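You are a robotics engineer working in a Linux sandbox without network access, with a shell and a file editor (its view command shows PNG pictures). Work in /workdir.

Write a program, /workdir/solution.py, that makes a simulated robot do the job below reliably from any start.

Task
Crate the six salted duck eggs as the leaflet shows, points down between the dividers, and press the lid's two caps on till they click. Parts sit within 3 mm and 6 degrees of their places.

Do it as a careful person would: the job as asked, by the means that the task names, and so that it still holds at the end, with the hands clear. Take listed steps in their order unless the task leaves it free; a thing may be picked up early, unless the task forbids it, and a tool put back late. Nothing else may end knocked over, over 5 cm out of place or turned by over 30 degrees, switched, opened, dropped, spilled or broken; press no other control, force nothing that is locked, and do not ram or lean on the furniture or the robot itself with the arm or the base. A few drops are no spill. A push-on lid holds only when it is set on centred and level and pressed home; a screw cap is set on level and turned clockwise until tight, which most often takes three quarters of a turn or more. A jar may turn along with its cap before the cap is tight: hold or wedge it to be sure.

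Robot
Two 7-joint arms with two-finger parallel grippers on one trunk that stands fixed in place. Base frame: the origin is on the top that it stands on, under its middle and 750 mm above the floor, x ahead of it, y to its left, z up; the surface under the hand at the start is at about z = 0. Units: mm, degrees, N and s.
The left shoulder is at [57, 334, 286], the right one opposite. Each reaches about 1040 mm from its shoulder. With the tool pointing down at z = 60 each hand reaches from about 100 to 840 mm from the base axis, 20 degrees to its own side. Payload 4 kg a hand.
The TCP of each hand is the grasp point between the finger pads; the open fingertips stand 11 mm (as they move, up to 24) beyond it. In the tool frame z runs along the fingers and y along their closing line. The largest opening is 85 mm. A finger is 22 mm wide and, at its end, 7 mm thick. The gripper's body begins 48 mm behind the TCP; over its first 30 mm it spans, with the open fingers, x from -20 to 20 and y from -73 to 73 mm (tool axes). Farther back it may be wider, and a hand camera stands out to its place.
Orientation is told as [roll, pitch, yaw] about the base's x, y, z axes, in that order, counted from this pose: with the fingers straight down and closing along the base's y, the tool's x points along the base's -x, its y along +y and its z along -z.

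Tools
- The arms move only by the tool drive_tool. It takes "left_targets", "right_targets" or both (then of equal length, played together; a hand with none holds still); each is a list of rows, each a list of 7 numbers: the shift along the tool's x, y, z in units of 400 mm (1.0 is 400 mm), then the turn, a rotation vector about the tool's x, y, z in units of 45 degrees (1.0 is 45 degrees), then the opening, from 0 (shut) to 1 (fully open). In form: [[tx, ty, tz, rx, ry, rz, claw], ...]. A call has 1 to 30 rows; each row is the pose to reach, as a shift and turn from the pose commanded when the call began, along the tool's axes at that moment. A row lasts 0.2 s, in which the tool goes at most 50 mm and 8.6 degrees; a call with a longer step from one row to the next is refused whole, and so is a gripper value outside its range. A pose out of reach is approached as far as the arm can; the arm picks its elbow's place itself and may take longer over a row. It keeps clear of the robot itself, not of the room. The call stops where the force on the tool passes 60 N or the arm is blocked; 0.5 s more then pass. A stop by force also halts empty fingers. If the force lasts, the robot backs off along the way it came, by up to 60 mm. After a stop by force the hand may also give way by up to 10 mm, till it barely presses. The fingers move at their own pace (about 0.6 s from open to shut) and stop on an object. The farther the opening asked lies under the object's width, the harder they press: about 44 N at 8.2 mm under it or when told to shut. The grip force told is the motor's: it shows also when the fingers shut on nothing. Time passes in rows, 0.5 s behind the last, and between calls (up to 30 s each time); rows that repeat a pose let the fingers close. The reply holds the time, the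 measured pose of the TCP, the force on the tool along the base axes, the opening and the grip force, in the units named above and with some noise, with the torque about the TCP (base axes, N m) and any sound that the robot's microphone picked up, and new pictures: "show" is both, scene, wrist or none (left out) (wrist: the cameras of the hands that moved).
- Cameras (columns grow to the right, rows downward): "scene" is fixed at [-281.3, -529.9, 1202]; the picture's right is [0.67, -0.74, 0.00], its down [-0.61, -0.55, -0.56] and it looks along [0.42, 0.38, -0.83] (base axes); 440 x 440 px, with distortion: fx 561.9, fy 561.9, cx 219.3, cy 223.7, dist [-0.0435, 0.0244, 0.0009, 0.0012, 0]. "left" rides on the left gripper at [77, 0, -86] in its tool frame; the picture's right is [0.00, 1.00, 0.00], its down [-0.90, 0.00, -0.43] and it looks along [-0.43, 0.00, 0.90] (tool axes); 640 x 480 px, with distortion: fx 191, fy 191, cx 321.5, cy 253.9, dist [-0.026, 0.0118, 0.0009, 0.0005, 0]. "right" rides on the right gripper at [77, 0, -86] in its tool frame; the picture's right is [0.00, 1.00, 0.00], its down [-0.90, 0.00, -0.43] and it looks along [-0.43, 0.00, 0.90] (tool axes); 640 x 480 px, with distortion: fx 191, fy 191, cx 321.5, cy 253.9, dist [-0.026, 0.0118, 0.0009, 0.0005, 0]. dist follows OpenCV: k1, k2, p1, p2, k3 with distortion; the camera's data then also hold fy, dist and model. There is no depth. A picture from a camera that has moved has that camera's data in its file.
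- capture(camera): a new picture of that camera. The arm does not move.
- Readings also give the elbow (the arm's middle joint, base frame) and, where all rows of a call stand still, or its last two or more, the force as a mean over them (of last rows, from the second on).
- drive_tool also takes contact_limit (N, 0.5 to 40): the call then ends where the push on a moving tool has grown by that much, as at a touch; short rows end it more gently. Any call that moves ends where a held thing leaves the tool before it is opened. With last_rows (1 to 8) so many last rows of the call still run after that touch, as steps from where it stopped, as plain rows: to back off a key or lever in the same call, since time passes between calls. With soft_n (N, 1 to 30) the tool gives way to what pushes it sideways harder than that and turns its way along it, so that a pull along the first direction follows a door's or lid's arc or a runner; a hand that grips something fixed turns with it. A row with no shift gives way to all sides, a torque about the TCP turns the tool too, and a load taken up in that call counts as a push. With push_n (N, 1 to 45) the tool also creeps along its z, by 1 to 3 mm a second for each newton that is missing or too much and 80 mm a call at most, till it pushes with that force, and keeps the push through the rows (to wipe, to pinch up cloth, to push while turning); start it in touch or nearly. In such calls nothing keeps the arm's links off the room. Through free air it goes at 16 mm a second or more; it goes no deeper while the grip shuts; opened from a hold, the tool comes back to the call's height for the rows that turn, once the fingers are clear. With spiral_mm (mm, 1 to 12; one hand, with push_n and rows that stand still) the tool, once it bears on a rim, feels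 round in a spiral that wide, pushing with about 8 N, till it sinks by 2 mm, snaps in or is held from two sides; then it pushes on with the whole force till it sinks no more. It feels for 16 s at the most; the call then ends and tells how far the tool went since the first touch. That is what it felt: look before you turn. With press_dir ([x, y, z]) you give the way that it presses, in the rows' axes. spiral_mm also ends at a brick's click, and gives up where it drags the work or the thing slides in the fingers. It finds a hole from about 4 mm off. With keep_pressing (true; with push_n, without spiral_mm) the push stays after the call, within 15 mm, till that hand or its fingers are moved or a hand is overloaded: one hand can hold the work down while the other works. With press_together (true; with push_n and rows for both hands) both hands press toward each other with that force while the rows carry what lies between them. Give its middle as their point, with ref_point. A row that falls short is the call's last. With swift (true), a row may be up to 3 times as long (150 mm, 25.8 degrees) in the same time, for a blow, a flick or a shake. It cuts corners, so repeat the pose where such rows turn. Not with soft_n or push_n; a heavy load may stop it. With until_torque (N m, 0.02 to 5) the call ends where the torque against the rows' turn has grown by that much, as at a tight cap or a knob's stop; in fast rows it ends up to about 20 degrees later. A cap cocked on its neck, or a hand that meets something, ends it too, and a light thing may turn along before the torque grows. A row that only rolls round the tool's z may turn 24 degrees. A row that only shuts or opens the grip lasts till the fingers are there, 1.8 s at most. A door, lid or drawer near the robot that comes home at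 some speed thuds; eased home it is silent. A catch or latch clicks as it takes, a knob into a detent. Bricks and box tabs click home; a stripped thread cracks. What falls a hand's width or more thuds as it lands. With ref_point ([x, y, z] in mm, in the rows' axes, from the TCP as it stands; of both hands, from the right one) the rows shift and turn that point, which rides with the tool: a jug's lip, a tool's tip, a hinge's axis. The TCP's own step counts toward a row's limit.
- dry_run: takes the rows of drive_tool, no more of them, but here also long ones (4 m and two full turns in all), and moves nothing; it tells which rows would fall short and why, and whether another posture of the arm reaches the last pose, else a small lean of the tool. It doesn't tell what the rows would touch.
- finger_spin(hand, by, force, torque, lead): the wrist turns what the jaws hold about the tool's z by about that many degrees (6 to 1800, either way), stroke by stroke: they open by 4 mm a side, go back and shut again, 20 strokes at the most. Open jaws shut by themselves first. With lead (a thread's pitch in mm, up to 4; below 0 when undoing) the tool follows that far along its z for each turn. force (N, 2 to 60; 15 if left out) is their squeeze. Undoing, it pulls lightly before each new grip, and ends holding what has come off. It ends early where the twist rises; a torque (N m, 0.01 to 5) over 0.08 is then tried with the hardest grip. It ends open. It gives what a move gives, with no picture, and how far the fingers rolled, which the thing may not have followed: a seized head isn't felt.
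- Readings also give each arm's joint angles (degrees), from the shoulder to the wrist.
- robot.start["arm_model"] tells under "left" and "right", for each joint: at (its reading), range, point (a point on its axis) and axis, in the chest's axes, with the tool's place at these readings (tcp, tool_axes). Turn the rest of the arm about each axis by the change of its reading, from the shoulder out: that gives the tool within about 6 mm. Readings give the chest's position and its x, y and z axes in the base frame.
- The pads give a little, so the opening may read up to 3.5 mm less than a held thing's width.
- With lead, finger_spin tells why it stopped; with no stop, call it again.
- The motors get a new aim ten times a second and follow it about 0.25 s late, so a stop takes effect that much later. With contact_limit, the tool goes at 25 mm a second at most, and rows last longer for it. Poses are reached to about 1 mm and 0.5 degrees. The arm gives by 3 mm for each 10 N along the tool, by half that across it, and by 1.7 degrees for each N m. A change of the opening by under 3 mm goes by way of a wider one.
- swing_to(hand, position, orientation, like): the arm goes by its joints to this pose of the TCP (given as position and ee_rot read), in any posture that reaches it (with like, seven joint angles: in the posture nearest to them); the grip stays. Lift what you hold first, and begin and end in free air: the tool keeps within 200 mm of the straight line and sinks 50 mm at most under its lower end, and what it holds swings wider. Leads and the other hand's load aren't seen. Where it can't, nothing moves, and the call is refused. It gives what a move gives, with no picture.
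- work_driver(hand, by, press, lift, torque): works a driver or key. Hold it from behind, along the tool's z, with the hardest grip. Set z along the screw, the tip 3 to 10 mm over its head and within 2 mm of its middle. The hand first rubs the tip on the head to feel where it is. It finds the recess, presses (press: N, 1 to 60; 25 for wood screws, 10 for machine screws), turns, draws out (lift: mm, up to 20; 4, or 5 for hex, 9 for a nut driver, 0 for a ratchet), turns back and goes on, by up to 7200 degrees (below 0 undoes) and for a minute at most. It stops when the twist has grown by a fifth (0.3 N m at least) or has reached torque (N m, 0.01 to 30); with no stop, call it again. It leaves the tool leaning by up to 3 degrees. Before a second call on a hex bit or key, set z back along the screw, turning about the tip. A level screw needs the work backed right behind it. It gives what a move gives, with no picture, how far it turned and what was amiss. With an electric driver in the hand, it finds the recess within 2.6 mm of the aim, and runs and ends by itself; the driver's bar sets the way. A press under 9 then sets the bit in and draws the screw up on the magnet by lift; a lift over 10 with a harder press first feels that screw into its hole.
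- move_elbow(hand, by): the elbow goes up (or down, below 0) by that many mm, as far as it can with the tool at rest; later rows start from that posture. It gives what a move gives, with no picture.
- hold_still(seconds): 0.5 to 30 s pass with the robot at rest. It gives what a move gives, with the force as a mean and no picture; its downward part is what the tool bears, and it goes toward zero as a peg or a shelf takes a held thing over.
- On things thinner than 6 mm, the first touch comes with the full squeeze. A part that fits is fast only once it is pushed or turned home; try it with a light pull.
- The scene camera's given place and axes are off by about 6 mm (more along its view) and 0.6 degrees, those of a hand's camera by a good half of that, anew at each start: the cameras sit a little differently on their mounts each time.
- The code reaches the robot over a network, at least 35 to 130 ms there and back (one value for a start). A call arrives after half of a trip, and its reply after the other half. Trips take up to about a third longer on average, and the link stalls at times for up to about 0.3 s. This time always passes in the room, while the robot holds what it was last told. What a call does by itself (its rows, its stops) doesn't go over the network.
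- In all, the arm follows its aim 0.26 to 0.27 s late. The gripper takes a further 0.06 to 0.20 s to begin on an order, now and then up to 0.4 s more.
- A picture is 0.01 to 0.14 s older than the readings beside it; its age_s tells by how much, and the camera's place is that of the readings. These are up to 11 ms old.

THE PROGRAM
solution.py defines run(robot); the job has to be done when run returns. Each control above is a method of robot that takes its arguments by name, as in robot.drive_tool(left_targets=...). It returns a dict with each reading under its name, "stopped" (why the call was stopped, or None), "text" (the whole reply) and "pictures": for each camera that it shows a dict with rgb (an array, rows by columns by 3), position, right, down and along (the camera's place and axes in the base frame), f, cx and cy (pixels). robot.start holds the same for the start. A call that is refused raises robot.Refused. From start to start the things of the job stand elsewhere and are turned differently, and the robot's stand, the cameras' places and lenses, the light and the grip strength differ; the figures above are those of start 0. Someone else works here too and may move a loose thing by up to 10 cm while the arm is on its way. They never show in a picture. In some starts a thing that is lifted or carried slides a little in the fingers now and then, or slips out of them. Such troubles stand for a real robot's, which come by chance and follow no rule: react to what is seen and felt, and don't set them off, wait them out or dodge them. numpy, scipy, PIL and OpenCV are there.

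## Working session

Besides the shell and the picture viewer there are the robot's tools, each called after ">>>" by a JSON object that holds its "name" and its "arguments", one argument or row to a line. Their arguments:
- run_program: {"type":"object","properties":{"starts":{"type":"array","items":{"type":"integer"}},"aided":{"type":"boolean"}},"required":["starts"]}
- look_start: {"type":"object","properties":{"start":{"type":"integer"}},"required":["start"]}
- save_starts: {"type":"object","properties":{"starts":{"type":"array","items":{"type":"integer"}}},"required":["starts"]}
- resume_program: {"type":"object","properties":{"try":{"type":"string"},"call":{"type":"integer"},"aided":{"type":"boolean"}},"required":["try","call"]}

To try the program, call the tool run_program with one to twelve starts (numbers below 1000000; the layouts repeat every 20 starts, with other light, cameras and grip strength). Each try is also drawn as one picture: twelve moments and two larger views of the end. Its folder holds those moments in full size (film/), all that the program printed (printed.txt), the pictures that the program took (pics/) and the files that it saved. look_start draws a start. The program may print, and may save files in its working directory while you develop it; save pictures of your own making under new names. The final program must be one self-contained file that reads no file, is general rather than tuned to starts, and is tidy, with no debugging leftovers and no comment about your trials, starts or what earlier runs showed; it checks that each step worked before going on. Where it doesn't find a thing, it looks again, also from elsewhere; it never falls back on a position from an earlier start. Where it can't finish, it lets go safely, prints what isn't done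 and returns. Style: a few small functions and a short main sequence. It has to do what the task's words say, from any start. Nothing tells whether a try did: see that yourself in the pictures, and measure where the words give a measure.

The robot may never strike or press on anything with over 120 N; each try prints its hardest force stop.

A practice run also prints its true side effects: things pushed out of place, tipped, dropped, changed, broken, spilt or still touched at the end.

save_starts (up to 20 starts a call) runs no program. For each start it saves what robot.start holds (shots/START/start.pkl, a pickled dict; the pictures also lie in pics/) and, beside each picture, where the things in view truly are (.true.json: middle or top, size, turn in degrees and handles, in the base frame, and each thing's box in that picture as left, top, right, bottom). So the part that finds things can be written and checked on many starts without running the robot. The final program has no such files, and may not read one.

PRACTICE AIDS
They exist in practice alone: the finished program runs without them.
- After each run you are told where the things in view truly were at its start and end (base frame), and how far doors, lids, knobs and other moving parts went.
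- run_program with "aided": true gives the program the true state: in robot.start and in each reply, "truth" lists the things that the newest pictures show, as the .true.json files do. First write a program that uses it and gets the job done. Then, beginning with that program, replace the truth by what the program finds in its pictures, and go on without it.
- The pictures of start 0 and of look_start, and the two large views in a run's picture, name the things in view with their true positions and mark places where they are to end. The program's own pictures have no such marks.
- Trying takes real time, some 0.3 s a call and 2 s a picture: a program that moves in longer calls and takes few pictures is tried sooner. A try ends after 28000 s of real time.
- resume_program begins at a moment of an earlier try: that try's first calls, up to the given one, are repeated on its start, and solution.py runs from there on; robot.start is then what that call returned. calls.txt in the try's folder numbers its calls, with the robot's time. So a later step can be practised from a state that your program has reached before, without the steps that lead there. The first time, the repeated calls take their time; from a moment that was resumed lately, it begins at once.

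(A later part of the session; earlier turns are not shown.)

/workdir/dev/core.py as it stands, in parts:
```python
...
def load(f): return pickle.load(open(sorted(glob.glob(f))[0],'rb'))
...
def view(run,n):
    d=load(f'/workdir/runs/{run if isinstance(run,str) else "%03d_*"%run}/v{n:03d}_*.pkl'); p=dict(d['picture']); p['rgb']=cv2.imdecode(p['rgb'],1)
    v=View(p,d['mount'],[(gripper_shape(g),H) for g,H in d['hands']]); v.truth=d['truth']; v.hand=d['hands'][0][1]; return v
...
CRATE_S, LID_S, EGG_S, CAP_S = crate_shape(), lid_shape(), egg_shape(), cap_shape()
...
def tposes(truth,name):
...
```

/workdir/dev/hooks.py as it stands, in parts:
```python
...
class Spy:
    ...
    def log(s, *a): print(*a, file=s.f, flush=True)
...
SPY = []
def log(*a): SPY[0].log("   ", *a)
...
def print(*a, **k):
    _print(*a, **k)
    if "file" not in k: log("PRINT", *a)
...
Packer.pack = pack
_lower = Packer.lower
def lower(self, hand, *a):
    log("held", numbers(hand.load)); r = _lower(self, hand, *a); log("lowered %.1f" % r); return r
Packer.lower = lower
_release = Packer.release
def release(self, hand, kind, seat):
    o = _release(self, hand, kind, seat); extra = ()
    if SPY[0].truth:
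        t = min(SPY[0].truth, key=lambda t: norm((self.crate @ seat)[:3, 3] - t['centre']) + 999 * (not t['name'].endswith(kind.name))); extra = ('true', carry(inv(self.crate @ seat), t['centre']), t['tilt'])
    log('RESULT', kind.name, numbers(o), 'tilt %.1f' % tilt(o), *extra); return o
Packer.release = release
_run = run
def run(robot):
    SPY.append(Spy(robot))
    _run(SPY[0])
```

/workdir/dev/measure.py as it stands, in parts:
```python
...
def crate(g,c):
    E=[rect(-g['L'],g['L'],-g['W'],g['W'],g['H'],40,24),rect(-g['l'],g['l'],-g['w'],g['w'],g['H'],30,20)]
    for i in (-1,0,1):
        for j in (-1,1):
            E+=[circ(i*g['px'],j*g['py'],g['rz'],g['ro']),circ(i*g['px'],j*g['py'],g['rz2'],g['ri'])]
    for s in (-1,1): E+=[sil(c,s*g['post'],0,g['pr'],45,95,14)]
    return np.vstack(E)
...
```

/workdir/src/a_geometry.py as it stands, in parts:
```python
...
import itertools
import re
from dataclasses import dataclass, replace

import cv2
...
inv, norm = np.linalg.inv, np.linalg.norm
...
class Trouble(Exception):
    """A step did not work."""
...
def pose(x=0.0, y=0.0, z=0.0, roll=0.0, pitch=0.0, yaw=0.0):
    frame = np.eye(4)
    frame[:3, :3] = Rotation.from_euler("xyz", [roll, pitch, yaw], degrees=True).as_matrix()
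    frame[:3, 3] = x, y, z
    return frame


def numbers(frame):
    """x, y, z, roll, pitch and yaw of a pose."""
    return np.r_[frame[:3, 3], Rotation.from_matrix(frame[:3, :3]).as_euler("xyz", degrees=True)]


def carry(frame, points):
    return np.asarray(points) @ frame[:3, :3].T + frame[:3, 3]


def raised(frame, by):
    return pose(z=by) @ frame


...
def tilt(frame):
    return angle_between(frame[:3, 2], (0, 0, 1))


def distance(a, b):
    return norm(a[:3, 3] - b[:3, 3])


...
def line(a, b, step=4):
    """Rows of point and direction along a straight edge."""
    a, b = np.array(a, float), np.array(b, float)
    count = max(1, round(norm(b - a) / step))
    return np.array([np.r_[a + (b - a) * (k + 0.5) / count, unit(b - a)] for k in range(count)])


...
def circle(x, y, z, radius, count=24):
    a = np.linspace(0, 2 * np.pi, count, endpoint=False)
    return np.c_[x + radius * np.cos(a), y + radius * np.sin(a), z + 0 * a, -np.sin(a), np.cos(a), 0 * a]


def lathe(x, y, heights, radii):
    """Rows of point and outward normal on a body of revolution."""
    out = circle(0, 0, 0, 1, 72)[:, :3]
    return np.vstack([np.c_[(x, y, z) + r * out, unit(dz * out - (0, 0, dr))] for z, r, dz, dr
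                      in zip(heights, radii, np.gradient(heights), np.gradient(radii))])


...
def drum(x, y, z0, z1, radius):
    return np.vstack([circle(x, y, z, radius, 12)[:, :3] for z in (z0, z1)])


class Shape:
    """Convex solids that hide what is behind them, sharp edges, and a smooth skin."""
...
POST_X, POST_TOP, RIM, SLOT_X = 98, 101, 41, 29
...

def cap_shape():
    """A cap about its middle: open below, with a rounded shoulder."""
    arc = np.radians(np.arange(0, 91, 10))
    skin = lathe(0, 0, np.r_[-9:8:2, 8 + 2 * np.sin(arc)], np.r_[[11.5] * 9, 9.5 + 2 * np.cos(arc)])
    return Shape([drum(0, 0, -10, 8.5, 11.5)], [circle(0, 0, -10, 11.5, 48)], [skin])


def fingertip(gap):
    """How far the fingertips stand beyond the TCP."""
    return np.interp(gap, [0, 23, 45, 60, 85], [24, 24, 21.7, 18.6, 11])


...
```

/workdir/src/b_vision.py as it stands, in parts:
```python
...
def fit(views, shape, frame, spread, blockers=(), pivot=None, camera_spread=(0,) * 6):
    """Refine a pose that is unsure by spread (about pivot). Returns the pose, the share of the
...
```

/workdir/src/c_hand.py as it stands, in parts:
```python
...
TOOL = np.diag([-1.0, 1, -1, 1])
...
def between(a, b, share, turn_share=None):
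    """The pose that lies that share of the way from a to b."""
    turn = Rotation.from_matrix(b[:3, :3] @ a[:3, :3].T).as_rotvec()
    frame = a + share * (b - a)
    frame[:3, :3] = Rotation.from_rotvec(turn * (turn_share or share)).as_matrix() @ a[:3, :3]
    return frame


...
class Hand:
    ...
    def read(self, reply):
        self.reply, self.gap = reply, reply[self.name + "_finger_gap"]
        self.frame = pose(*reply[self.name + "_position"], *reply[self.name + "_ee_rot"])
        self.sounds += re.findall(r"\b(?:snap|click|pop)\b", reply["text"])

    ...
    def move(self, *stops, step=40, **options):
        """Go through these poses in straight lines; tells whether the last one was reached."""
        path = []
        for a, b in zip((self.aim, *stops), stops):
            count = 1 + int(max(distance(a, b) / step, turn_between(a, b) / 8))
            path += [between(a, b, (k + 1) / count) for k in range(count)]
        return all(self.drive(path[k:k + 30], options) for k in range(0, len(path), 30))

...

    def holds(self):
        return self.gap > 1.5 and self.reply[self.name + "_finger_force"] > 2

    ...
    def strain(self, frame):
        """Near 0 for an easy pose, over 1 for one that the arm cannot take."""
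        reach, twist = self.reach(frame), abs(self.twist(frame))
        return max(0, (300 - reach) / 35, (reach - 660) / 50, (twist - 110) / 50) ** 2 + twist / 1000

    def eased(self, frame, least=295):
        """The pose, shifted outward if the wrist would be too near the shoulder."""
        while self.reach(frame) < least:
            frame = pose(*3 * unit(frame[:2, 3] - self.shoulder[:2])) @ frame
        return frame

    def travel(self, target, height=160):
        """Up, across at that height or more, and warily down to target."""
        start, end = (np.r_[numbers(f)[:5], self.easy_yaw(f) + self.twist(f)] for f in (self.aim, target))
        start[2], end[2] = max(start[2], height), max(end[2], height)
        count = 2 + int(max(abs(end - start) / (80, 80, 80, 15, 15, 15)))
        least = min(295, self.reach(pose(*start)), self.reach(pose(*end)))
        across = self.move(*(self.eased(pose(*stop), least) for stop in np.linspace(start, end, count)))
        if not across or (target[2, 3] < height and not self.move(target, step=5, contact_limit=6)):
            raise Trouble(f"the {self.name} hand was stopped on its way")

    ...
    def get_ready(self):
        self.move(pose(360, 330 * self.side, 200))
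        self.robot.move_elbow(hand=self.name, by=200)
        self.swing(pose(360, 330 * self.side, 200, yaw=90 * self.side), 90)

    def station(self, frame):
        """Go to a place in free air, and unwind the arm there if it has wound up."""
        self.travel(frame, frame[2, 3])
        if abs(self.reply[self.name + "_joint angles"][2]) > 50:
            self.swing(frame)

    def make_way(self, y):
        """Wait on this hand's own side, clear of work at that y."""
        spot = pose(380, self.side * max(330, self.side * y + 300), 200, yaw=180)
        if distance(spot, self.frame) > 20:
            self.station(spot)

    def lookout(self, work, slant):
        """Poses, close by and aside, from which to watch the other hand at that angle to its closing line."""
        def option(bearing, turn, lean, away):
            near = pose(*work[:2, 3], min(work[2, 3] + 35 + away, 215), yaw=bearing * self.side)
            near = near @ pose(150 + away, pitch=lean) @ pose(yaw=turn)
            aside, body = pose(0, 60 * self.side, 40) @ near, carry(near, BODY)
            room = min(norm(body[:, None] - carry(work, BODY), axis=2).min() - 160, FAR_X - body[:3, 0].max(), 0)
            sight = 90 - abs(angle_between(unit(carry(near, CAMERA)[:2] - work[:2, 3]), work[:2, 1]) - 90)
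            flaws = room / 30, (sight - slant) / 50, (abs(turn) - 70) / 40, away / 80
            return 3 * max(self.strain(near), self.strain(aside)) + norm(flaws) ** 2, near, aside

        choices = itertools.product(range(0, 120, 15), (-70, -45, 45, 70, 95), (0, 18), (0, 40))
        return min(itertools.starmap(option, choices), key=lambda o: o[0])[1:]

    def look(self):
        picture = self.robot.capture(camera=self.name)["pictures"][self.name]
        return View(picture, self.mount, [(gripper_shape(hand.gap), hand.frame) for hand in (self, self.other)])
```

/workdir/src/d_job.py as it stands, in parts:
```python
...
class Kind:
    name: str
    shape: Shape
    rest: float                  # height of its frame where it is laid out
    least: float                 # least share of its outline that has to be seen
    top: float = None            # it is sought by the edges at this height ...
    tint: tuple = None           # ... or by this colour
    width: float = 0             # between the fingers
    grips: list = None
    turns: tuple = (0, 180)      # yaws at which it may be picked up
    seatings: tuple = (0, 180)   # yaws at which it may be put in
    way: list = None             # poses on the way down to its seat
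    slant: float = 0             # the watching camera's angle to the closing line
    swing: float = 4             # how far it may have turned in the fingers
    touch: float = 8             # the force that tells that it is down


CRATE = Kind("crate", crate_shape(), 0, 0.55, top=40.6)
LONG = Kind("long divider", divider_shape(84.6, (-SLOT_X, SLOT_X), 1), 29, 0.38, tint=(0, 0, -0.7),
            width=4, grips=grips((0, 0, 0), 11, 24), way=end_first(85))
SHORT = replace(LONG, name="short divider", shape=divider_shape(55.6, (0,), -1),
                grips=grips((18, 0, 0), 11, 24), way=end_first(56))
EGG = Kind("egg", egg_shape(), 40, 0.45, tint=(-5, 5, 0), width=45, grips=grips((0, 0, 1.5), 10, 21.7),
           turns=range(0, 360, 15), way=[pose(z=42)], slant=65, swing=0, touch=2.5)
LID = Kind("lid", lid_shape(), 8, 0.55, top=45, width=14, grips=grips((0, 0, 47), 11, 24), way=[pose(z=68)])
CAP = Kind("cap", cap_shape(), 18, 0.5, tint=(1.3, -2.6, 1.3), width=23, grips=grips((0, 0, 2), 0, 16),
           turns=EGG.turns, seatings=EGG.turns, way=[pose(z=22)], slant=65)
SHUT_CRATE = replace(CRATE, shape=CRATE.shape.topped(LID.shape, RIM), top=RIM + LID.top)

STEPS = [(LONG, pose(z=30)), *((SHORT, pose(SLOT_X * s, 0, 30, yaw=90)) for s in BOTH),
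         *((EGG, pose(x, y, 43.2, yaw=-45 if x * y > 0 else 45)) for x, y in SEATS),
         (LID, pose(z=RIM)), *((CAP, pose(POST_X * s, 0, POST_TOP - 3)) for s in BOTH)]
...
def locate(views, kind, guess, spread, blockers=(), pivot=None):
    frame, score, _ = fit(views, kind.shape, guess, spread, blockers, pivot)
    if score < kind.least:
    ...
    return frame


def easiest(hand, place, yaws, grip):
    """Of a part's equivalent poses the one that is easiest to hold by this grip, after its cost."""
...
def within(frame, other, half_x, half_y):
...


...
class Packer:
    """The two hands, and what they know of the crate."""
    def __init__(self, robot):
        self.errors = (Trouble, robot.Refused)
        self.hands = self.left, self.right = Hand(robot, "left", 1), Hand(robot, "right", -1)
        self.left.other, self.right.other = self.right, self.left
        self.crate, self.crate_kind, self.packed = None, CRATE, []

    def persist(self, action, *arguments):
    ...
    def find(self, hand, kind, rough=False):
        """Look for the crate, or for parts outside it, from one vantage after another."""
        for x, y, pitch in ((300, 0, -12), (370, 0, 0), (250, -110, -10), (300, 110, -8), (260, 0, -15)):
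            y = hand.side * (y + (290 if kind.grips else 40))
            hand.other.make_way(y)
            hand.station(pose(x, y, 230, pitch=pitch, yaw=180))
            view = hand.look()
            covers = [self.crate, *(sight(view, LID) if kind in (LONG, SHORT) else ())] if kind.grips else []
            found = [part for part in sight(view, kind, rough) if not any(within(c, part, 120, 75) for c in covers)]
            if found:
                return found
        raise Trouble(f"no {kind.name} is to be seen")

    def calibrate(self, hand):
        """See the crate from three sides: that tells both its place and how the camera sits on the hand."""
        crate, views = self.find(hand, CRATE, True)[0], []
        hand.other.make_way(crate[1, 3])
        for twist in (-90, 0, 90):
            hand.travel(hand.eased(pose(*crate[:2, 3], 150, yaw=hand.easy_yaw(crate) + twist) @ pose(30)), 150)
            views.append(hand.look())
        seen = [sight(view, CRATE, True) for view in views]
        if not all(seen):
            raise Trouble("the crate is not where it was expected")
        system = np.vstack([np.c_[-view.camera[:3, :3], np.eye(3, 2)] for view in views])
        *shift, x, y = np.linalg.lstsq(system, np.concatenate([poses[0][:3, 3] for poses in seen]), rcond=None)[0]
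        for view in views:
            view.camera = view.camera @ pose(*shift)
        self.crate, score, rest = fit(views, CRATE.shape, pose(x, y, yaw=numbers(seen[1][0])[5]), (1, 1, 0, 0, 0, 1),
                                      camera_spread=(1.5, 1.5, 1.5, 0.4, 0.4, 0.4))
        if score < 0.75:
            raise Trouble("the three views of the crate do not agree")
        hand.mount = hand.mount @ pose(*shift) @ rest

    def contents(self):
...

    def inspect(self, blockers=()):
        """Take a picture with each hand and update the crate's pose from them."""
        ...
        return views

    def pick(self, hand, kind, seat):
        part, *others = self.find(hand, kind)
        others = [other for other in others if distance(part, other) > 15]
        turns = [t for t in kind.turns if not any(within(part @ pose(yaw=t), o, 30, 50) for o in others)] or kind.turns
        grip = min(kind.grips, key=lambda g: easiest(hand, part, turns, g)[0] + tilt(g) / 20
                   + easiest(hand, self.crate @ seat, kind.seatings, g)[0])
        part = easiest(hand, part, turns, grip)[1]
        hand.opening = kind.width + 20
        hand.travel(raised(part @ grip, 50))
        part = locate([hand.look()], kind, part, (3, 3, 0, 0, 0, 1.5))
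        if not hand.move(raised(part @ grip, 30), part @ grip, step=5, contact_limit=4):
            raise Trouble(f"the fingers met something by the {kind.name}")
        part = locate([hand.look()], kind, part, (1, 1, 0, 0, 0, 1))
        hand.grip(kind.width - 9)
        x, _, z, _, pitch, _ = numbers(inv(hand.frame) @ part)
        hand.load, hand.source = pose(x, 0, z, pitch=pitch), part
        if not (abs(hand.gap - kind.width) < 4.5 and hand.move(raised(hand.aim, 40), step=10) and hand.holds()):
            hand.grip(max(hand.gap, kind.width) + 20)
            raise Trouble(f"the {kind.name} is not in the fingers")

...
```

```bash
cd /workdir && cat > dev/scores.py <<'E'
import sys,re,glob,collections,numpy as np
D=collections.defaultdict(list)
for f in sorted(glob.glob(f'/workdir/runs/{sys.argv[1]}*/log.txt')):
    L=open(f).read().split('\n'); F=lambda l: l.startswith('    fit')
    for i,l in enumerate(L):
        m=re.match(r'    fit (\d) (\[[^]]*\]).*score (\S+)',l)
        if not m: continue
        n,k,s=m.groups()
        if n=='1' and (F(L[i-1]) or F(L[i+1])):
            if not (F(L[i-1]) and k in L[i-1]):
                j=i; ss=[]
                while F(L[j]) and k in L[j]: ss.append(float(L[j].split()[-1])); j+=1
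                D[k,'find'].append(max(ss))
            continue
        D[k,n+(' result' if 'RESULT' in L[i+1] else '')].append(float(s))
for k in sorted(D): print(k,len(D[k]),np.sort(D[k])[:7],np.median(D[k]))
E
python3 dev/scores.py '01[67]'
```

```text
('[111   4  35]', '1') 46 [0.54 0.57 0.57 0.58 0.59 0.59 0.59] 0.705
('[111   4  35]', '2') 22 [0.5  0.52 0.53 0.55 0.59 0.59 0.62] 0.63
('[111   4  35]', '2 result') 22 [0.59 0.59 0.6  0.62 0.62 0.63 0.63] 0.65
('[111   4  35]', 'find') 25 [0.36 0.45 0.53 0.54 0.55 0.56 0.57] 0.62
('[169   4  35]', '1') 24 [0.53 0.56 0.56 0.56 0.57 0.58 0.58] 0.615
('[169   4  35]', '2') 12 [0.47 0.51 0.54 0.56 0.56 0.58 0.61] 0.595
('[169   4  35]', '2 result') 11 [0.54 0.54 0.56 0.58 0.58 0.58 0.59] 0.58
('[169   4  35]', 'find') 12 [0.52 0.52 0.52 0.53 0.54 0.55 0.55] 0.55
('[220 129  73]', '1') 15 [0.35 0.71 0.73 0.73 0.73 0.74 0.74] 0.76
('[220 129  73]', '2') 6 [0.69 0.75 0.75 0.76 0.76 0.76] 0.755
('[220 129  73]', '2 result') 6 [0.73 0.74 0.75 0.75 0.75 0.76] 0.75
('[220 129  73]', 'find') 47 [0.68 0.68 0.72 0.72 0.72 0.76 0.77] 0.8
('[220 130 101]', '2') 211 [0.61 0.63 0.63 0.64 0.65 0.65 0.66] 0.82
('[220 130 101]', '3') 24 [0.89 0.9  0.9  0.91 0.91 0.91 0.91] 0.92
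('[220 130 101]', 'find') 50 [0.67 0.75 0.88 0.88 0.88 0.89 0.89] 0.91
('[220 130 111]', '2') 30 [0.55 0.56 0.56 0.57 0.57 0.58 0.6 ] 0.675
('[220 130 111]', 'find') 12 [0.68 0.69 0.7  0.7  0.7  0.71 0.71] 0.71
('[23 23 18]', '1') 24 [0.61 0.64 0.65 0.68 0.69 0.72 0.74] 0.79
('[23 23 18]', '2') 22 [0.39 0.41 0.45 0.45 0.46 0.47 0.49] 0.55
('[23 23 18]', '2 result') 8 [0.66 0.69 0.77 0.79 0.81 0.81 0.82] 0.8
('[23 23 18]', 'find') 6 [0.79 0.85 0.88 0.89 0.92 0.93] 0.885
('[45 45 62]', '1') 152 [0.29 0.32 0.33 0.34 0.35 0.37 0.4 ] 0.73
('[45 45 62]', '2') 58 [0.44 0.49 0.49 0.52 0.53 0.54 0.55] 0.64
('[45 45 62]', '2 result') 74 [0.5  0.6  0.61 0.61 0.62 0.63 0.63] 0.72
('[45 45 62]', 'find') 60 [0.46 0.47 0.53 0.63 0.63 0.66 0.67] 0.785
```

```bash
cd /workdir && cat > dev/t10.py <<'E'
exec(open('/workdir/dev/core.py').read())
import sys,collections
# collect the in-hand view pairs
out=collections.defaultdict(list)
for f in sorted(glob.glob('runs/01[3-7]*/log.txt')):
    L=open(f).read().split('\n'); caps=[]; kind=None; inh=None
    for i,l in enumerate(L):
        if ' capture ' in l: caps.append(int(l.split()[0]))
        if '=====' in l: kind=l.split('===== ')[1]
        if 'INHAND' in l: inh=l
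        if l.startswith('    fit 2') and L[i-1].startswith('    fit 2') and 'RESULT' not in L[i+1] and inh:
            d=np.array(re.search(r' d \[([^]]*)\]',l).group(1).split(),float)
            out[kind].append((f.split('/')[1],caps[-2:],int(inh.split()[-1]),d[4],d[0],d[2]))
pickle.dump(dict(out),open('/tmp/pairs.pkl','wb'))
for k,v in out.items():
    if k!='egg': print(k,' '.join('%d/%.0f'%(t[2],t[3])+('(%.0f,%.0f)'%t[4:] if np.hypot(*t[4:])>2 else '') for t in v))
E
python3 dev/t10.py
```

```text
long divider 3/0 3/0 2/0 2/0(-0,-5) 3/0 3/0 2/-0 2/-0 3/0 2/0 3/0 3/0 2/0 2/-0 3/-0 2/-0(1,-5)
short divider 4/-0 4/-0 4/0 4/-1 4/0 2/-2 4/-0 4/-0(-3,1) 4/-0 4/-0 3/-0 4/-0 4/0 4/0 4/-1 4/-0 4/-0 4/-0 4/-0(-1,2) 4/-0 0/-5(1,-2) 4/-0 4/0 4/0 4/0 4/-1 1/-3(-1,-2) 4/-0
lid 0/0 0/0 0/0 0/0 0/-0 0/-0 0/-0
cap 5/2(2,1) 0/-4 0/-0 0/-2 1/-5 0/-3 0/-2 0/-0 0/0 0/-2 0/-1 0/0 0/-0 0/-2 0/-0 0/-0 1/-12(2,-2) 12/-1 13/0(1,2) 11/-0 11/-0 0/0(2,-2) 0/-0 0/-3
```

```bash
cd /workdir && cat > dev/t11.py <<'E'
exec(open('/workdir/dev/core.py').read())
P=pickle.load(open('/tmp/pairs.pkl','rb'))['cap']
cases=[]
for run,ns,t,*_ in P:
    if t>1: continue
    V=[view(run,n) for n in ns]; H=V[1].hand
    c=min((t for t in V[1].truth if t['name']=='post cap'),key=lambda t:norm(H[:3,3]-t['centre']))
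    T=pose(*c['centre'],yaw=numbers(H)[5]); x,_,z,_,p,_=numbers(inv(H)@T); cases.append((V,H,H@pose(x,0,z,pitch=p)))
def mk(z,r,ring=True,top=10,sh=8):
    arc = np.radians(np.arange(0, 91, 10))
    skin = lathe(0, 0, np.r_[-9:sh:2, sh + (top-sh) * np.sin(arc)], np.r_[[11.5] * len(np.r_[-9:sh:2]), 9.5 + 2 * np.cos(arc)])
    return Shape([drum(0, 0, -10, 8.5, 11.5)], [circle(0, 0, -10, 11.5, 48)]+[circle(0,0,z,r,48)]*ring, [skin])
def ev(S,name,sw=4):
    R=[]
    for V,H,T in cases:
        f,s,_=fit(V,S,T,(3,0,3,0,sw,0),pivot=H@pose(z=-15)); R.append([*numbers(inv(T)@f)[[0,2,4]],s])
    R=np.array(R); print(name,'mean',R.mean(0),'sd',R.std(0),'worst',abs(R[:,2]).max().round(1),R[:,3].min().round(2))
ev(CAP_S,'now')
for z in (6,7,8,9,10):
    for r in (11.5,10.5): ev(mk(z,r),(z,r))
def mk2(z,top,r=11.5):
    return Shape([drum(0, 0, -10, z, r)], [circle(0, 0, -10, r, 48),circle(0,0,z,r,48)], [lathe(0,0,np.r_[-9.:z:2],np.full(len(np.r_[-9:z:2]),r))])
for z in (7,8,9,10):
    for r in (11.5,11.2): ev(mk2(z,10,r),('plain',z,r))
E
python3 dev/t11.py
```

```text
now mean [ 0.44 -1.06 -2.04  0.53] sd [0.82 0.84 2.48 0.08] worst 10.9 0.38
(6, 11.5) mean [ 0.44 -0.78  0.97  0.47] sd [0.81 0.87 3.26 0.06] worst 6.6 0.36
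(6, 10.5) mean [ 0.44 -1.06 -2.04  0.53] sd [0.82 0.84 2.48 0.08] worst 10.9 0.38
(7, 11.5) mean [ 0.44 -0.7   0.96  0.49] sd [0.67 0.68 2.68 0.06] worst 6.0 0.38
(7, 10.5) mean [ 0.44 -1.06 -2.04  0.53] sd [0.82 0.84 2.48 0.08] worst 10.9 0.38
(8, 11.5) mean [ 0.29 -0.52 -0.12  0.51] sd [0.69 0.64 1.88 0.07] worst 4.4 0.38
(8, 10.5) mean [ 0.44 -1.06 -2.04  0.53] sd [0.82 0.84 2.48 0.08] worst 10.9 0.38
(9, 11.5) mean [ 0.28 -1.06 -0.93  0.51] sd [0.73 0.66 1.79 0.08] worst 5.3 0.39
(9, 10.5) mean [ 0.21 -0.39 -2.53  0.48] sd [0.62 0.69 1.96 0.07] worst 7.9 0.37
(10, 11.5) mean [ 0.35 -1.57 -1.98  0.48] sd [0.78 0.71 1.6  0.08] worst 5.9 0.36
(10, 10.5) mean [ 0.5  -1.07 -4.28  0.49] sd [0.89 0.81 2.7  0.08] worst 11.3 0.37
('plain', 7, 11.5) mean [0.   0.97 0.53 0.52] sd [0.7  0.6  1.83 0.1 ] worst 2.9 0.38
('plain', 7, 11.2) mean [-0.35  1.43  0.05  0.49] sd [0.72 0.62 1.61 0.1 ] worst 2.9 0.34
('plain', 8, 11.5) mean [ 0.13  0.01 -0.24  0.51] sd [0.72 0.63 1.81 0.09] worst 3.9 0.37
('plain', 8, 11.2) mean [-0.26  0.54 -0.53  0.49] sd [0.72 0.63 1.55 0.1 ] worst 3.6 0.35
('plain', 9, 11.5) mean [ 0.31 -1.04 -0.88  0.47] sd [0.72 0.65 1.74 0.08] worst 4.9 0.35
('plain', 9, 11.2) mean [-0.1  -0.45 -1.17  0.48] sd [0.7  0.63 1.5  0.1 ] worst 4.7 0.34
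('plain', 10, 11.5) mean [ 0.47 -2.12 -1.74  0.44] sd [0.75 0.71 2.31 0.07] worst 9.3 0.33
('plain', 10, 11.2) mean [ 0.03 -1.44 -1.93  0.46] sd [0.78 0.76 1.5  0.09] worst 5.8 0.34
```

```bash
cd /workdir && cat > dev/x1.py <<'E'

def run(robot):
    p = Packer(robot); h = p.right; l = p.left
    for a in p.hands: a.get_ready()
    h.make_way(-320)
    l.travel(pose(330, -150, 170, yaw=90))
    for op in (24,):
      for yaw in (90, 180, 0):
        for x, y in ((250, -320), (220, -320), (200, -320), (180, -320), (160, -320), (190, -270), (170, -240), (170, -170), (150, -100), (120, 0), (250, -360), (250, -380)):
            path = [pose(330, -150, 170, yaw=yaw), pose(x, y, 170, yaw=yaw), pose(x, y, 53, yaw=yaw)]
            rows = [np.r_[s[:3, 3] / 400, Rotation.from_matrix(s[:3, :3]).as_rotvec(degrees=True) / 45, op / 85].tolist() for s in TOOL @ inv(l.aim) @ path @ TOOL]
            log("DRY", yaw, x, y, robot.dry_run(left_targets=rows)["text"][:150].replace("\n", " "))
E
dev/B dev/x1.py
```

```text
(no output)
```

>>> {"name": "run_program", "arguments": {
  "starts": [14],
  "aided": true
}}

```text
start 14: the program ran to its end; ended at 37 s after 44 calls; force stops 0; side effects: none; picture: runs/019_start14/film.png
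truly, at the start (base frame, mm): egg crate middle [261.0, -53.0, 51.0], turned -112.0 degrees; salted duck egg middle [225.0, 300.0, 40.0], turned -92.0 degrees; salted duck egg middle [221.0, 200.0, 40.0], turned -92.0 degrees; salted duck egg middle [310.0, 297.0, 40.0], turned -92.0 degrees; salted duck egg middle [306.0, 197.0, 40.0], turned -92.0 degrees; salted duck egg middle [395.0, 294.0, 40.0], turned -92.0 degrees; salted duck egg middle [391.0, 194.0, 40.0], turned -92.0 degrees; long divider middle [250.0, -320.0, 29.0], turned -92.0 degrees; short divider middle [195.0, -292.0, 29.0], turned -2.0 degrees; short divider middle [192.0, -424.0, 29.0], turned -2.0 degrees; slatted lid middle [393.0, -364.0, 43.0], turned -92.0 degrees; post cap middle [241.0, -444.0, 18.0], turned -92.0 degrees; post cap middle [299.0, -475.0, 18.0], turned -93.0 degrees; egg crate leaflet middle [596.0, -41.0, 133.0], turned -90.0 degrees; egg board middle [323.0, 246.0, 15.0], turned -92.0 degrees; crate parts board middle [324.0, -362.0, 15.0], turned -92.0 degrees
truly, at the end (base frame, mm): egg crate middle [261.0, -53.0, 51.0], turned -112.0 degrees; salted duck egg middle [225.0, 300.0, 40.0], turned -92.0 degrees; salted duck egg middle [221.0, 200.0, 40.0], turned -92.0 degrees; salted duck egg middle [310.0, 297.0, 40.0], turned -92.0 degrees; salted duck egg middle [306.0, 197.0, 40.0], turned -92.0 degrees; salted duck egg middle [395.0, 294.0, 40.0], turned -92.0 degrees; salted duck egg middle [391.0, 194.0, 40.0], turned -92.0 degrees; long divider middle [250.0, -320.0, 29.0], turned -92.0 degrees; short divider middle [195.0, -292.0, 29.0], turned -2.0 degrees; short divider middle [192.0, -424.0, 29.0], turned -2.0 degrees; slatted lid middle [393.0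, -364.0, 43.0], turned -92.0 degrees; post cap middle [241.0, -444.0, 18.0], turned -92.0 degrees; post cap middle [299.0, -475.0, 18.0], turned -93.0 degrees; crate parts board middle [324.0, -362.0, 15.0], turned -92.0 degrees; egg crate leaflet middle [596.0, -41.0, 133.0], turned -90.0 degrees; folded yellow t-shirt middle [192.0, -780.0, 31.0], turned -89.0 degrees
```

```bash
cd /workdir && grep -v TRUE runs/019_start14/log.txt | cut -c1-190
```

```text
1 drive l 2.4  [359.6, 328.7, 202.0] [-0.1, -0.1, 0.1] F [-0.4, -1.0, 0.9] g 85.2 0.1 j [-18, 7, -20, 120, 3, 52, 176]
2 move_ l 3.3 {'by': 200} [359.8, 328.3, 201.8] [0.0, 0.0, 0.0] F [-0.2, 0.8, 0.0] g 85.2 0.1 j [-17, 8, -20, 120, 3, 52, 175] left hand out of reach, approached as far as the arm can: row 1
3 swing l 8.4  [360.3, 330.2, 199.8] [-0.1, 0.0, 90.1] F [-0.2, -0.4, -0.4] g 85.2 0.0 j [-4, 7, -5, 120, 0, 51, 89]
4 drive r 10.2  [360.9, -328.2, 200.5] [-0.1, -0.2, 0.1] F [0.2, 0.0, 0.4] g 85.1 0.1 j [53, 10, 61, 122, -11, 53, -165]
5 move_ r 11.2 {'by': 200} [361.4, -328.6, 200.8] [0.0, -0.1, 0.1] F [0.2, 0.2, 0.2] g 85.1 0.0 j [53, 10, 61, 122, -11, 53, -164] right hand out of reach, approached as far as the arm can: 
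6 swing r 24.7  [359.7, -330.0, 199.5] [-0.2, -0.2, -90.0] F [-0.5, 0.5, 0.7] g 85.1 0.0 j [0, 7, 0, 120, 0, 52, 90]
7 drive r 28.4  [378.8, -619.8, 199.1] [-0.4, 0.3, -179.9] F [-0.5, -0.3, -0.4] g 85.1 0.0 j [-25, 23, 23, 99, -11, 59, 53]
8 drive l 32.8  [328.7, -149.1, 172.6] [-0.1, 0.0, 90.0] F [0.5, -0.7, -0.3] g 85.2 0.1 j [52, 39, -14, 75, 10, 65, 21]
9 dry_run left
    DRY 90 250 -320 every row is in reach
10 dry_run left
    DRY 90 220 -320 every row is in reach
11 dry_run left
    DRY 90 200 -320 left hand would fall short: row 2, 3 (row 2: the arm would meet the other arm; short by 19.0 mm and 0.0 degrees; another posture of the arm reaches th
12 dry_run left
    DRY 90 180 -320 left hand would fall short: row 2, 3 (row 2: the arm would meet the other arm; short by 31.0 mm and 0.0 degrees; no clear posture reaches the last pos
13 dry_run left
    DRY 90 160 -320 left hand would fall short: row 2, 3 (row 2: the arm would meet the other arm; short by 43.0 mm and 0.0 degrees; no clear posture reaches the last pos
14 dry_run left
    DRY 90 190 -270 every row is in reach
15 dry_run left
    DRY 90 170 -240 every row is in reach
16 dry_run left
    DRY 90 170 -170 every row is in reach
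17 dry_run left
    DRY 90 150 -100 every row is in reach
18 dry_run left
    DRY 90 120 0 every row is in reach
19 dry_run left
    DRY 90 250 -360 left hand would fall short: row 2 (row 2: joint 4 at its end (1 is at the shoulder); short by 9.0 mm and 0.0 degrees; another posture of the arm reach
20 dry_run left
    DRY 90 250 -380 left hand would fall short: row 2, 3 (row 2: joint 4 at its end (1 is at the shoulder); short by 33.0 mm and 0.0 degrees; no clear posture reaches the
21 dry_run left
    DRY 180 250 -320 every row is in reach
22 dry_run left
    DRY 180 220 -320 every row is in reach
23 dry_run left
    DRY 180 200 -320 left hand would fall short: row 2, 3 (row 2: the arm would meet the other arm; short by 18.0 mm and 0.0 degrees; another posture of the arm reaches th
24 dry_run left
    DRY 180 180 -320 left hand would fall short: row 2, 3 (row 2: the arm would meet the other arm; short by 32.0 mm and 0.0 degrees; another posture of the arm reaches th
25 dry_run left
    DRY 180 160 -320 left hand would fall short: row 2, 3 (row 2: the arm would meet the other arm; short by 44.0 mm and 0.0 degrees; no clear posture reaches the last pos
26 dry_run left
    DRY 180 190 -270 every row is in reach
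27 dry_run left
    DRY 180 170 -240 every row is in reach
28 dry_run left
    DRY 180 170 -170 every row is in reach
29 dry_run left
    DRY 180 150 -100 every row is in reach
30 dry_run left
    DRY 180 120 0 every row is in reach
31 dry_run left
    DRY 180 250 -360 left hand would fall short: row 2 (row 2: joint 4 at its end (1 is at the shoulder); short by 6.0 mm and 0.0 degrees; another posture of the arm reach
32 dry_run left
    DRY 180 250 -380 left hand would fall short: row 2, 3 (row 2: joint 4 at its end (1 is at the shoulder); short by 29.0 mm and 0.0 degrees; no clear posture reaches the
33 dry_run left
    DRY 0 250 -320 every row is in reach
34 dry_run left
    DRY 0 220 -320 every row is in reach
35 dry_run left
    DRY 0 200 -320 left hand would fall short: row 2, 3 (row 2: the arm would meet the other arm; short by 28.0 mm and 0.0 degrees; no clear posture reaches the last pos
36 dry_run left
    DRY 0 180 -320 left hand would fall short: row 2, 3 (row 2: the arm would meet the other arm; short by 50.0 mm and 0.0 degrees; no clear posture reaches the last pos
37 dry_run left
    DRY 0 160 -320 left hand would fall short: row 2, 3 (row 2: the arm would meet the other arm; short by 65.0 mm and 0.0 degrees; no clear posture reaches the last pos
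38 dry_run left
    DRY 0 190 -270 left hand would fall short: row 2, 3 (row 2: the arm would meet the other arm; short by 7.0 mm and 0.0 degrees; another posture of the arm reaches the
39 dry_run left
    DRY 0 170 -240 left hand would fall short: row 3 (row 3: the arm would meet the other arm; short by 116.0 mm and 0.0 degrees; another posture of the arm reaches the 
40 dry_run left
    DRY 0 170 -170 every row is in reach
41 dry_run left
    DRY 0 150 -100 every row is in reach
42 dry_run left
    DRY 0 120 0 every row is in reach
43 dry_run left
    DRY 0 250 -360 left hand would fall short: row 2 (row 2: joint 4 at its end (1 is at the shoulder); short by 7.0 mm and 0.0 degrees; another posture of the arm reach
44 dry_run left
    DRY 0 250 -380 left hand would fall short: row 2, 3 (row 2: joint 4 at its end (1 is at the shoulder); short by 29.0 mm and 0.0 degrees; no clear posture reaches the
```

```bash
cd /workdir && cp -r src /tmp/src_017 && python3 - <<'E'
import re
def sub(f,a,b):
    s=open(f).read(); assert s.count(a)==1,(f,a,s.count(a)); open(f,'w').write(s.replace(a,b))
g='src/a_geometry.py'; s=open(g).read()
i,j=s.index('def cap_shape'),s.index('def fingertip')
open(g,'w').write(s[:i]+'''def cap_shape():
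    """A cap about its middle, without its shallow dome."""
    return Shape([drum(0, 0, -10, 8, 11.4)], [circle(0, 0, z, 11.4, 48) for z in (-10, 8)],
                 [lathe(0, 0, np.arange(-9, 8, 2.0), np.full(9, 11.4))])


'''+s[j:])
h='src/c_hand.py'
sub(h,'''        """Near 0 for an easy pose, over 1 for one that the arm cannot take."""
        reach, twist = self.reach(frame), abs(self.twist(frame))
        return max(0, (300 - reach) / 35, (reach - 660) / 50, (twist - 110) / 50) ** 2 + twist / 1000
''','''        """Near 0 for an easy pose; it grows toward the arm's limits and toward the other arm's shoulder."""
        reach, twist, room = self.reach(frame), abs(self.twist(frame)), norm(frame[:2, 3] - self.other.shoulder[:2])
        return max(0, (300 - reach) / 35, (reach - 670) / 16, (twist - 110) / 50, (185 - room) / 13) ** 2 + twist / 1000
''')
sub(h,'''        """Up, across at that height or more, and warily down to target."""
''','''        """Up, across at that height or more (upright in the middle of a wide turn), and warily down to target."""
''')
sub(h,'''        count = 2 + int(max(abs(end - start) / (80, 80, 80, 15, 15, 15)))
        least = min(295, self.reach(pose(*start)), self.reach(pose(*end)))
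        across = self.move(*(self.eased(pose(*stop), least) for stop in np.linspace(start, end, count)))
''','''        stops = np.linspace(start, end, 2 + int(max(abs(end - start) / (80, 80, 80, 15, 15, 15))))
        for stop in stops:
            roll, pitch = stop[3:5] * min(80, abs(stop[5] - start[5]), abs(stop[5] - end[5])) / 80
            stop[2:5] += np.hypot(roll, pitch), -roll, -pitch
        least = min(295, self.reach(pose(*start)), self.reach(pose(*end)))
        across = self.move(*(self.eased(pose(*stop), least) for stop in stops))
''')
sub(h,'''    def holds(self):''','''    def rise(self, by, **options):
        return self.move(raised(self.aim, by), **options)

    def holds(self):''')
sub(h,'''    def make_way(self, y):
        """Wait on this hand's own side, clear of work at that y."""
        spot = pose(380, self.side * max(330, self.side * y + 300), 200, yaw=180)
''','''    def make_way(self, *places):
        """Wait on this hand's own side, clear of the other hand and of these places."""
        out = max(self.side * place[1, 3] for place in (self.other.frame, *places))
        spot = pose(380, self.side * max(330, out + 300), 200, yaw=180)
''')
sub(h,'''    def lookout(self, work, slant):
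        """Poses, close by and aside, from which to watch the other hand at that angle to its closing line."""
''','''    def watch(self, work, slant):
        """Come as close as will do to the other hand's pose, to see it at that angle to its closing line."""
''')
sub(h,'''        return min(itertools.starmap(option, choices), key=lambda o: o[0])[1:]
''','''        _, near, aside = min(itertools.starmap(option, choices), key=lambda o: o[0])
        with suppress(Trouble):
            self.travel(aside)
            self.move(near)
''')
sub(g,'import re\n','import re\nfrom contextlib import suppress\n')
j='src/d_job.py'; s=open(j).read()
s=s[:s.index('    def pick(self')]+'''    def choose(self, kind, seat):
        """Find a part, and the hand and grip that take it to its seat with the least strain."""
        scout = self.left if kind is EGG else self.right
        part, *others = self.find(scout, kind)
        others = [other for other in others if distance(part, other) > 15]
        turns = [t for t in kind.turns if not any(within(part @ pose(yaw=t), o, 30, 50) for o in others)] or kind.turns

        def option(hand, grip):
            cost, turned = easiest(hand, part, turns, grip)
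            cost += easiest(hand, self.crate @ seat, kind.seatings, grip)[0]
            return cost + tilt(grip) / 20 + 0.6 * (hand is not scout), hand, turned, grip

        return min((option(hand, grip) for hand in self.hands for grip in kind.grips), key=lambda o: o[0])[1:]

    def pick(self, kind, hand, part, grip):
        self.worker, hand.opening = hand, kind.width + 20
        hand.other.make_way(part)
        hand.travel(raised(part @ grip, 50))
        part = locate([hand.look()], kind, part, (3, 3, 0, 0, 0, 1.5))
        if not hand.move(raised(part @ grip, 30), part @ grip, step=5, contact_limit=4):
            raise Trouble(f"the fingers met something by the {kind.name}")
        part = locate([hand.look()], kind, part, (1, 1, 0, 0, 0, 1))
        hand.grip(kind.width - 9)
        x, _, z, _, pitch, _ = numbers(inv(hand.frame) @ part)
        hand.load, hand.source = pose(x, 0, z, pitch=pitch), part
        if not (abs(hand.gap - kind.width) < 4.5 and hand.rise(40, step=10) and hand.holds()):
            hand.grip(max(hand.gap, kind.width) + 20)
            raise Trouble(f"the {kind.name} is not in the fingers")

    def lower(self, kind, way, goal):
        """Take the load along its way, then push it down ever harder; tells whether it has come home."""
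        def height():
            return (hand.frame @ hand.load - goal)[2, 3]

        hand = self.worker
        stops = [goal @ stop @ inv(hand.load) for stop in (*way, pose(z=4))]
        hand.sounds.clear()
        if hand.move(stops[0]) and hand.move(*stops, step=3, contact_limit=8):
            hand.move(stops[-1])
        for force in kind.pushes:
            if height() < 11 and hand.holds():
                hand.rise(-height() - 2 - force / 2, step=1, contact_limit=force)
                if height() < kind.home and hand.holds() and (kind is not CAP or hand.clicked()):
                    return True
        return False

    def insert(self, kind, seat):
        """Bring a part down into its seat, still held. Returns the seat, turned as the part went in."""
        self.worker.other.make_way()
        if self.worker.holds():
            self.crate = self.find(self.worker.other, self.crate_kind)[0]
        else:
            self.pick(kind, *self.choose(kind, seat))
        hand = self.worker
        seat = inv(self.crate) @ easiest(hand, self.crate @ seat, kind.seatings, inv(hand.load))[1]
        hover = raised(self.crate @ seat @ kind.way[0] @ inv(hand.load), 5)
        hand.other.make_way(hover)
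        hand.travel(hover, 190 if kind is LID else 175)
        hand.other.watch(hover, kind.slant)
        views = self.inspect([(kind.shape, hand.frame @ hand.load)])
        hand.load = inv(hand.frame) @ locate(views, replace(kind, least=0.3), hand.frame @ hand.load,
                                             (3, 0, 3, 0, kind.swing, 0), pivot=hand.frame @ pose(z=-15))
        if not self.lower(kind, kind.way, self.crate @ seat):
            hand.rise(hover[2, 3] - hand.aim[2, 3], step=10)
            raise Trouble(f"the {kind.name} did not go home")
        return seat

    def check(self, kind, seat):
        """Rise a little and tell how the part sits, in the frame of its seat."""
        self.worker.rise(20)
        views = self.inspect([(kind.shape, self.crate @ seat)])
        goal, spread = self.crate @ seat, (0, 0, 0, 8, 8, 0) if kind is EGG else (1, 1, 2, 1, 2, 1)
        blockers = [(CRATE.shape, self.crate), *self.contents()]
        offset = inv(goal) @ locate(views, kind, goal, spread, blockers, raised(goal, -7.5))
        if kind is not EGG and (norm(offset[:3, 3]) > 3 or tilt(offset) > 6):
            raise Trouble(f"the {kind.name} does not sit right")
        return offset

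    def release(self, kind, seat):
        self.worker.grip(kind.width + 5)
        self.worker.rise(35, step=20)
        return self.persist(self.check, kind, seat)

    def straighten(self, goal, offset):
        """Turn a leaning egg upright in its cell, by 12 degrees at most, from a grip that leans half as far."""
        hand, share = self.worker, min(1, 12 / tilt(offset))
        half, whole = (goal @ between(np.eye(4), offset, 1, turn) for turn in (share / 2, share))
        grip = min(EGG.grips, key=lambda g: hand.strain(goal @ g) + tilt(g) / 20)
        grip = raised(half @ grip, 5.8 + 0.55 * tilt(half))  # the fingertips stay over the dividers
        hand.move(raised(grip, 30))
        hand.move(raised(grip, 25), grip, step=3, contact_limit=4)
        hand.grip(EGG.width - 9)
        hand.load = inv(hand.frame) @ whole
        hand.rise(6)
        self.lower(EGG, [pose(z=7)], goal)

    def pack(self, kind, seat):
        seat = self.persist(self.insert, kind, seat)
        offset = self.release(kind, seat)
        for _ in range(5):
            if kind is EGG and tilt(offset) > 3.5:
                self.straighten(self.crate @ seat, offset)
                offset = self.release(kind, seat)
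        if tilt(offset) > 6:
            raise Trouble(f"the {kind.name} does not stand upright")
        self.packed.append((kind, seat))
        if kind is LID:
            self.crate_kind = SHUT_CRATE

    def withdraw(self):
        """Put back what is still held, and take the hands clear."""
        hand = self.worker
        if hand.holds():
            hand.other.make_way(hand.source)
            hand.travel(raised(hand.source @ inv(hand.load), 30), 190)
            hand.rise(-33, step=2, contact_limit=3)
            hand.grip(hand.gap + 10)
        hand.other.make_way()
        hand.make_way()


def run(robot):
    packer = Packer(robot)
    try:
        for hand in packer.hands:
            packer.persist(hand.get_ready)
        for hand in packer.hands:
            packer.persist(packer.calibrate, hand)
        for kind, seat in STEPS:
            packer.pack(kind, seat)
        print("The crate is packed and both caps have clicked.")
    except packer.errors as trouble:
        print(f"Stopped: {trouble}. Not done:", ", ".join(kind.name for kind, _ in STEPS[len(packer.packed):]))
    try:
        packer.persist(packer.withdraw)
    except packer.errors as trouble:
        print(f"The hands are not clear: {trouble}")
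'''
open(j,'w').write(s)
sub(j,'''    touch: float = 8             # the force that tells that it is down
''','''    pushes: tuple = (8, 12, 16)  # the forces with which it is pushed down, one after another
    home: float = 3.5            # it may be let go this high over its seat
''')
sub(j,'swing=0, touch=2.5)','swing=0, pushes=(2.5,), home=8)')
sub(j,'way=[pose(z=22)], slant=65)','way=[pose(z=22)], slant=65, swing=2, pushes=(25, 32, 40))')
sub(j,'top=RIM + LID.top)','least=0.5, top=RIM + LID.top)')
sub(j,'self.crate, self.crate_kind, self.packed = None, CRATE, []','self.worker, self.crate, self.crate_kind, self.packed = self.right, None, CRATE, []')
sub(j,'''            y = hand.side * (y + (290 if kind.grips else 40))
            hand.other.make_way(y)
            hand.station(pose(x, y, 230, pitch=pitch, yaw=180))
''','''            vantage = pose(x, hand.side * (y + (290 if kind.grips else 40)), 230, pitch=pitch, yaw=180)
            hand.other.make_way(vantage)
            hand.station(vantage)
''')
sub(j,'hand.other.make_way(crate[1, 3])','hand.other.make_way(crate)')
sub(h,'''        with suppress(Trouble):
''','''        self.opening = 10
        with suppress(Trouble):
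''')
k='dev/hooks.py'; s=open(k).read()
s=s[:s.index('_lower = Packer.lower')]+'''_lower = Packer.lower
def lower(self, kind, way, goal):
    hand = self.worker; log("held", hand.name, numbers(hand.load)); r = _lower(self, kind, way, goal)
    log("lowered %s%s%.0f:%.1f" % ("" if r else "!", hand.name[0], tilt(hand.load), (hand.frame @ hand.load - goal)[2, 3])); return r
Packer.lower = lower
_check = Packer.check
def check(self, kind, seat):
    o = _check(self, kind, seat); extra = ()
    if SPY[0].truth:
        t = min(SPY[0].truth, key=lambda t: norm((self.crate @ seat)[:3, 3] - t['centre']) + 999 * (not t['name'].endswith(kind.name))); extra = ('true', carry(inv(self.crate @ seat), t['centre']), t['tilt'])
    log('RESULT', kind.name, numbers(o), 'tilt %.1f' % tilt(o), *extra); return o
Packer.check = check
_run = run
def run(robot):
    SPY.append(Spy(robot))
    _run(SPY[0])
    T = SPY[0].truth or []
    for c in (t for t in T if t["name"] == "egg crate"):
        C = pose(*c["centre"][:2], yaw=c["yaw"]); out = []
        for kind, seat in STEPS:
            P = (C @ seat)[:3, 3] + (0, 0, 35 * (kind is LID))
            t = min(T, key=lambda t: norm(P - t['centre']) + 999 * (not t['name'].endswith(kind.name))); out.append("%.0f/%d" % (norm(P - t["centre"]), t["tilt"]))
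        log("FINAL", *out)
'''
open(k,'w').write(s)
sub('dev/S',"        if 'PRINT' in l","        if 'FINAL' in l: print('  ',s)\n        if 'PRINT' in l")
E
dev/B
cat > dev/t9.py <<'E'
exec(open('/workdir/dev/core.py').read())
import types
for s in range(20):
    st=pickle.load(open(f'shots/{s}/start.pkl','rb')); T={}
    for f in glob.glob(f'shots/{s}/pics/*.true.json'):
        d=json.load(open(f)); d=d if isinstance(d,list) else d.get('things') or list(d.values())[0]
        for t in d: T[(t['name'],tuple(t['centre']))]=t
    T=list(T.values()); p=Packer(types.SimpleNamespace(start=st,Refused=KeyError))
    p.crate=tposes(T,'egg crate')[0]; o=f'{s:2d}'
    for kind,name in ((LONG,'long divider'),(SHORT,'short divider'),(LID,'slatted lid'),(CAP,'post cap'),(EGG,'salted duck egg')):
        o+=' | '+name.split()[-1][:3]
        for part in tposes(T,name):
            p.find=lambda *a:[part]; r=[]
            for k,seat in STEPS:
                if k is kind:
                    h,t,g=p.choose(kind,seat); r.append((max(h.strain(t@g),easiest(h,p.crate@seat,kind.seatings,g)[0]),h.name[0],tilt(g)))
            o+=' %s%.0f(%.1f)'%(''.join(sorted({a[1] for a in r})),max(a[2] for a in r),max(r)[0])
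    print(o.replace('(0.0)','').replace('(0.1)',''))
E
python3 dev/t9.py
```

```text
 0 | div l0 | div l0 r40(1.8) | lid r0 | cap l5 r10(0.5) | egg lr20(1.4) lr20(1.0) l5(0.4) r0 l0 l0
 1 | div l0 | div l0 l5(1.0) | lid r0 | cap r10(0.6) r0(0.2) | egg r10 r0 l0 l0 l0 l0
 2 | div l0 | div l0 l5 | lid r0 | cap r5(0.6) r0 | egg r5 r0 l0 l0 l0 l0
 3 | div r0(0.2) | div l0 l0 | lid r0 | cap l0 r5(0.5) | egg l10(0.3) r5(0.2) l0 l0 l0 l0
 4 | div l0 | div l0 r35(0.6) | lid r0 | cap l15 r5(0.4) | egg r10 r0 l0 l0 l0 l0
 5 | div r0(0.2) | div l0(0.2) l0(0.5) | lid r0 | cap l5(0.4) lr10(0.3) | egg lr25(1.5) r10(0.7) l10(0.7) lr15(0.7) l10(0.7) l10(0.7)
 6 | div l0(1.2) | div r30(1.0) | lid r0 | cap lr20(1.0) r10(0.7) | egg l20(1.7) r0(1.0) l5(0.5) lr5(0.4) l0 l0
 7 | div l0 | div l0 l5 | lid r0 | cap r10(0.3) r0 | egg r5 r0 l0 l0 l0 l0
 8 | div l0 | div l0 r40(0.7) | lid r0 | cap l10 r5(0.5) | egg r5 r0 l0 l0 l0 l0
 9 | div l0 | div l0 r30(1.3) | lid r0 | cap l15 r5(0.3) | egg r10 r0 l0 l0 l0 l0
10 | div l0 | div l15(1.3) r40(2.2) | lid r0 | cap r25(1.0) r15(0.7) | egg l20(1.5) r0(0.4) l5(0.4) lr5(0.3) l0 l0
11 | div l0 | div l0 r35(1.2) | lid r0 | cap l0(0.2) l5 | egg lr20(1.6) r0(1.1) l10(0.4) lr5(0.4) l0(0.4) l0(0.4)
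12 | div l5 | div l0 r15(0.5) | lid r0 | cap r5(0.4) r0 | egg r0 l0(0.2) l0 l0 l0 l0
13 | div l0 | div l0 r40(1.3) | lid r0 | cap r25(1.2) lr15(0.6) | egg lr25(1.6) lr30(1.5) l10(0.4) lr5(0.4) l0(0.5) l0(0.5)
14 | div l5 | div r30(1.1) r20(1.1) | lid r0 | cap r15(0.7) r0(0.2) | egg l20(1.0) r0 l5(0.4) l0 l0 l0
15 | div l0 | div l0 r35(0.6) | lid r0 | cap l10 r5(0.3) | egg l10(0.5) r0 l0 l0 l0 l0
16 | div l0 | div l0 r35(0.9) | lid r0 | cap r15(0.6) r5(0.3) | egg r5 r0 l0 l0 l0 l0
17 | div r0 | div lr0(0.8) l0(0.8) | lid r0 | cap l0 l0 | egg lr25(0.7) lr20(1.1) l10(0.7) lr15(0.8) l10(0.7) l10(0.7)
18 | div l0 | div l0 l10 | lid r0 | cap r10(0.4) r0 | egg r10 r0 l0 l0 l0 l0
19 | div l0 | div l0 l5 | lid r0 | cap r10(0.3) r0 | egg r5 r0 l0 l0 l0 l0
```

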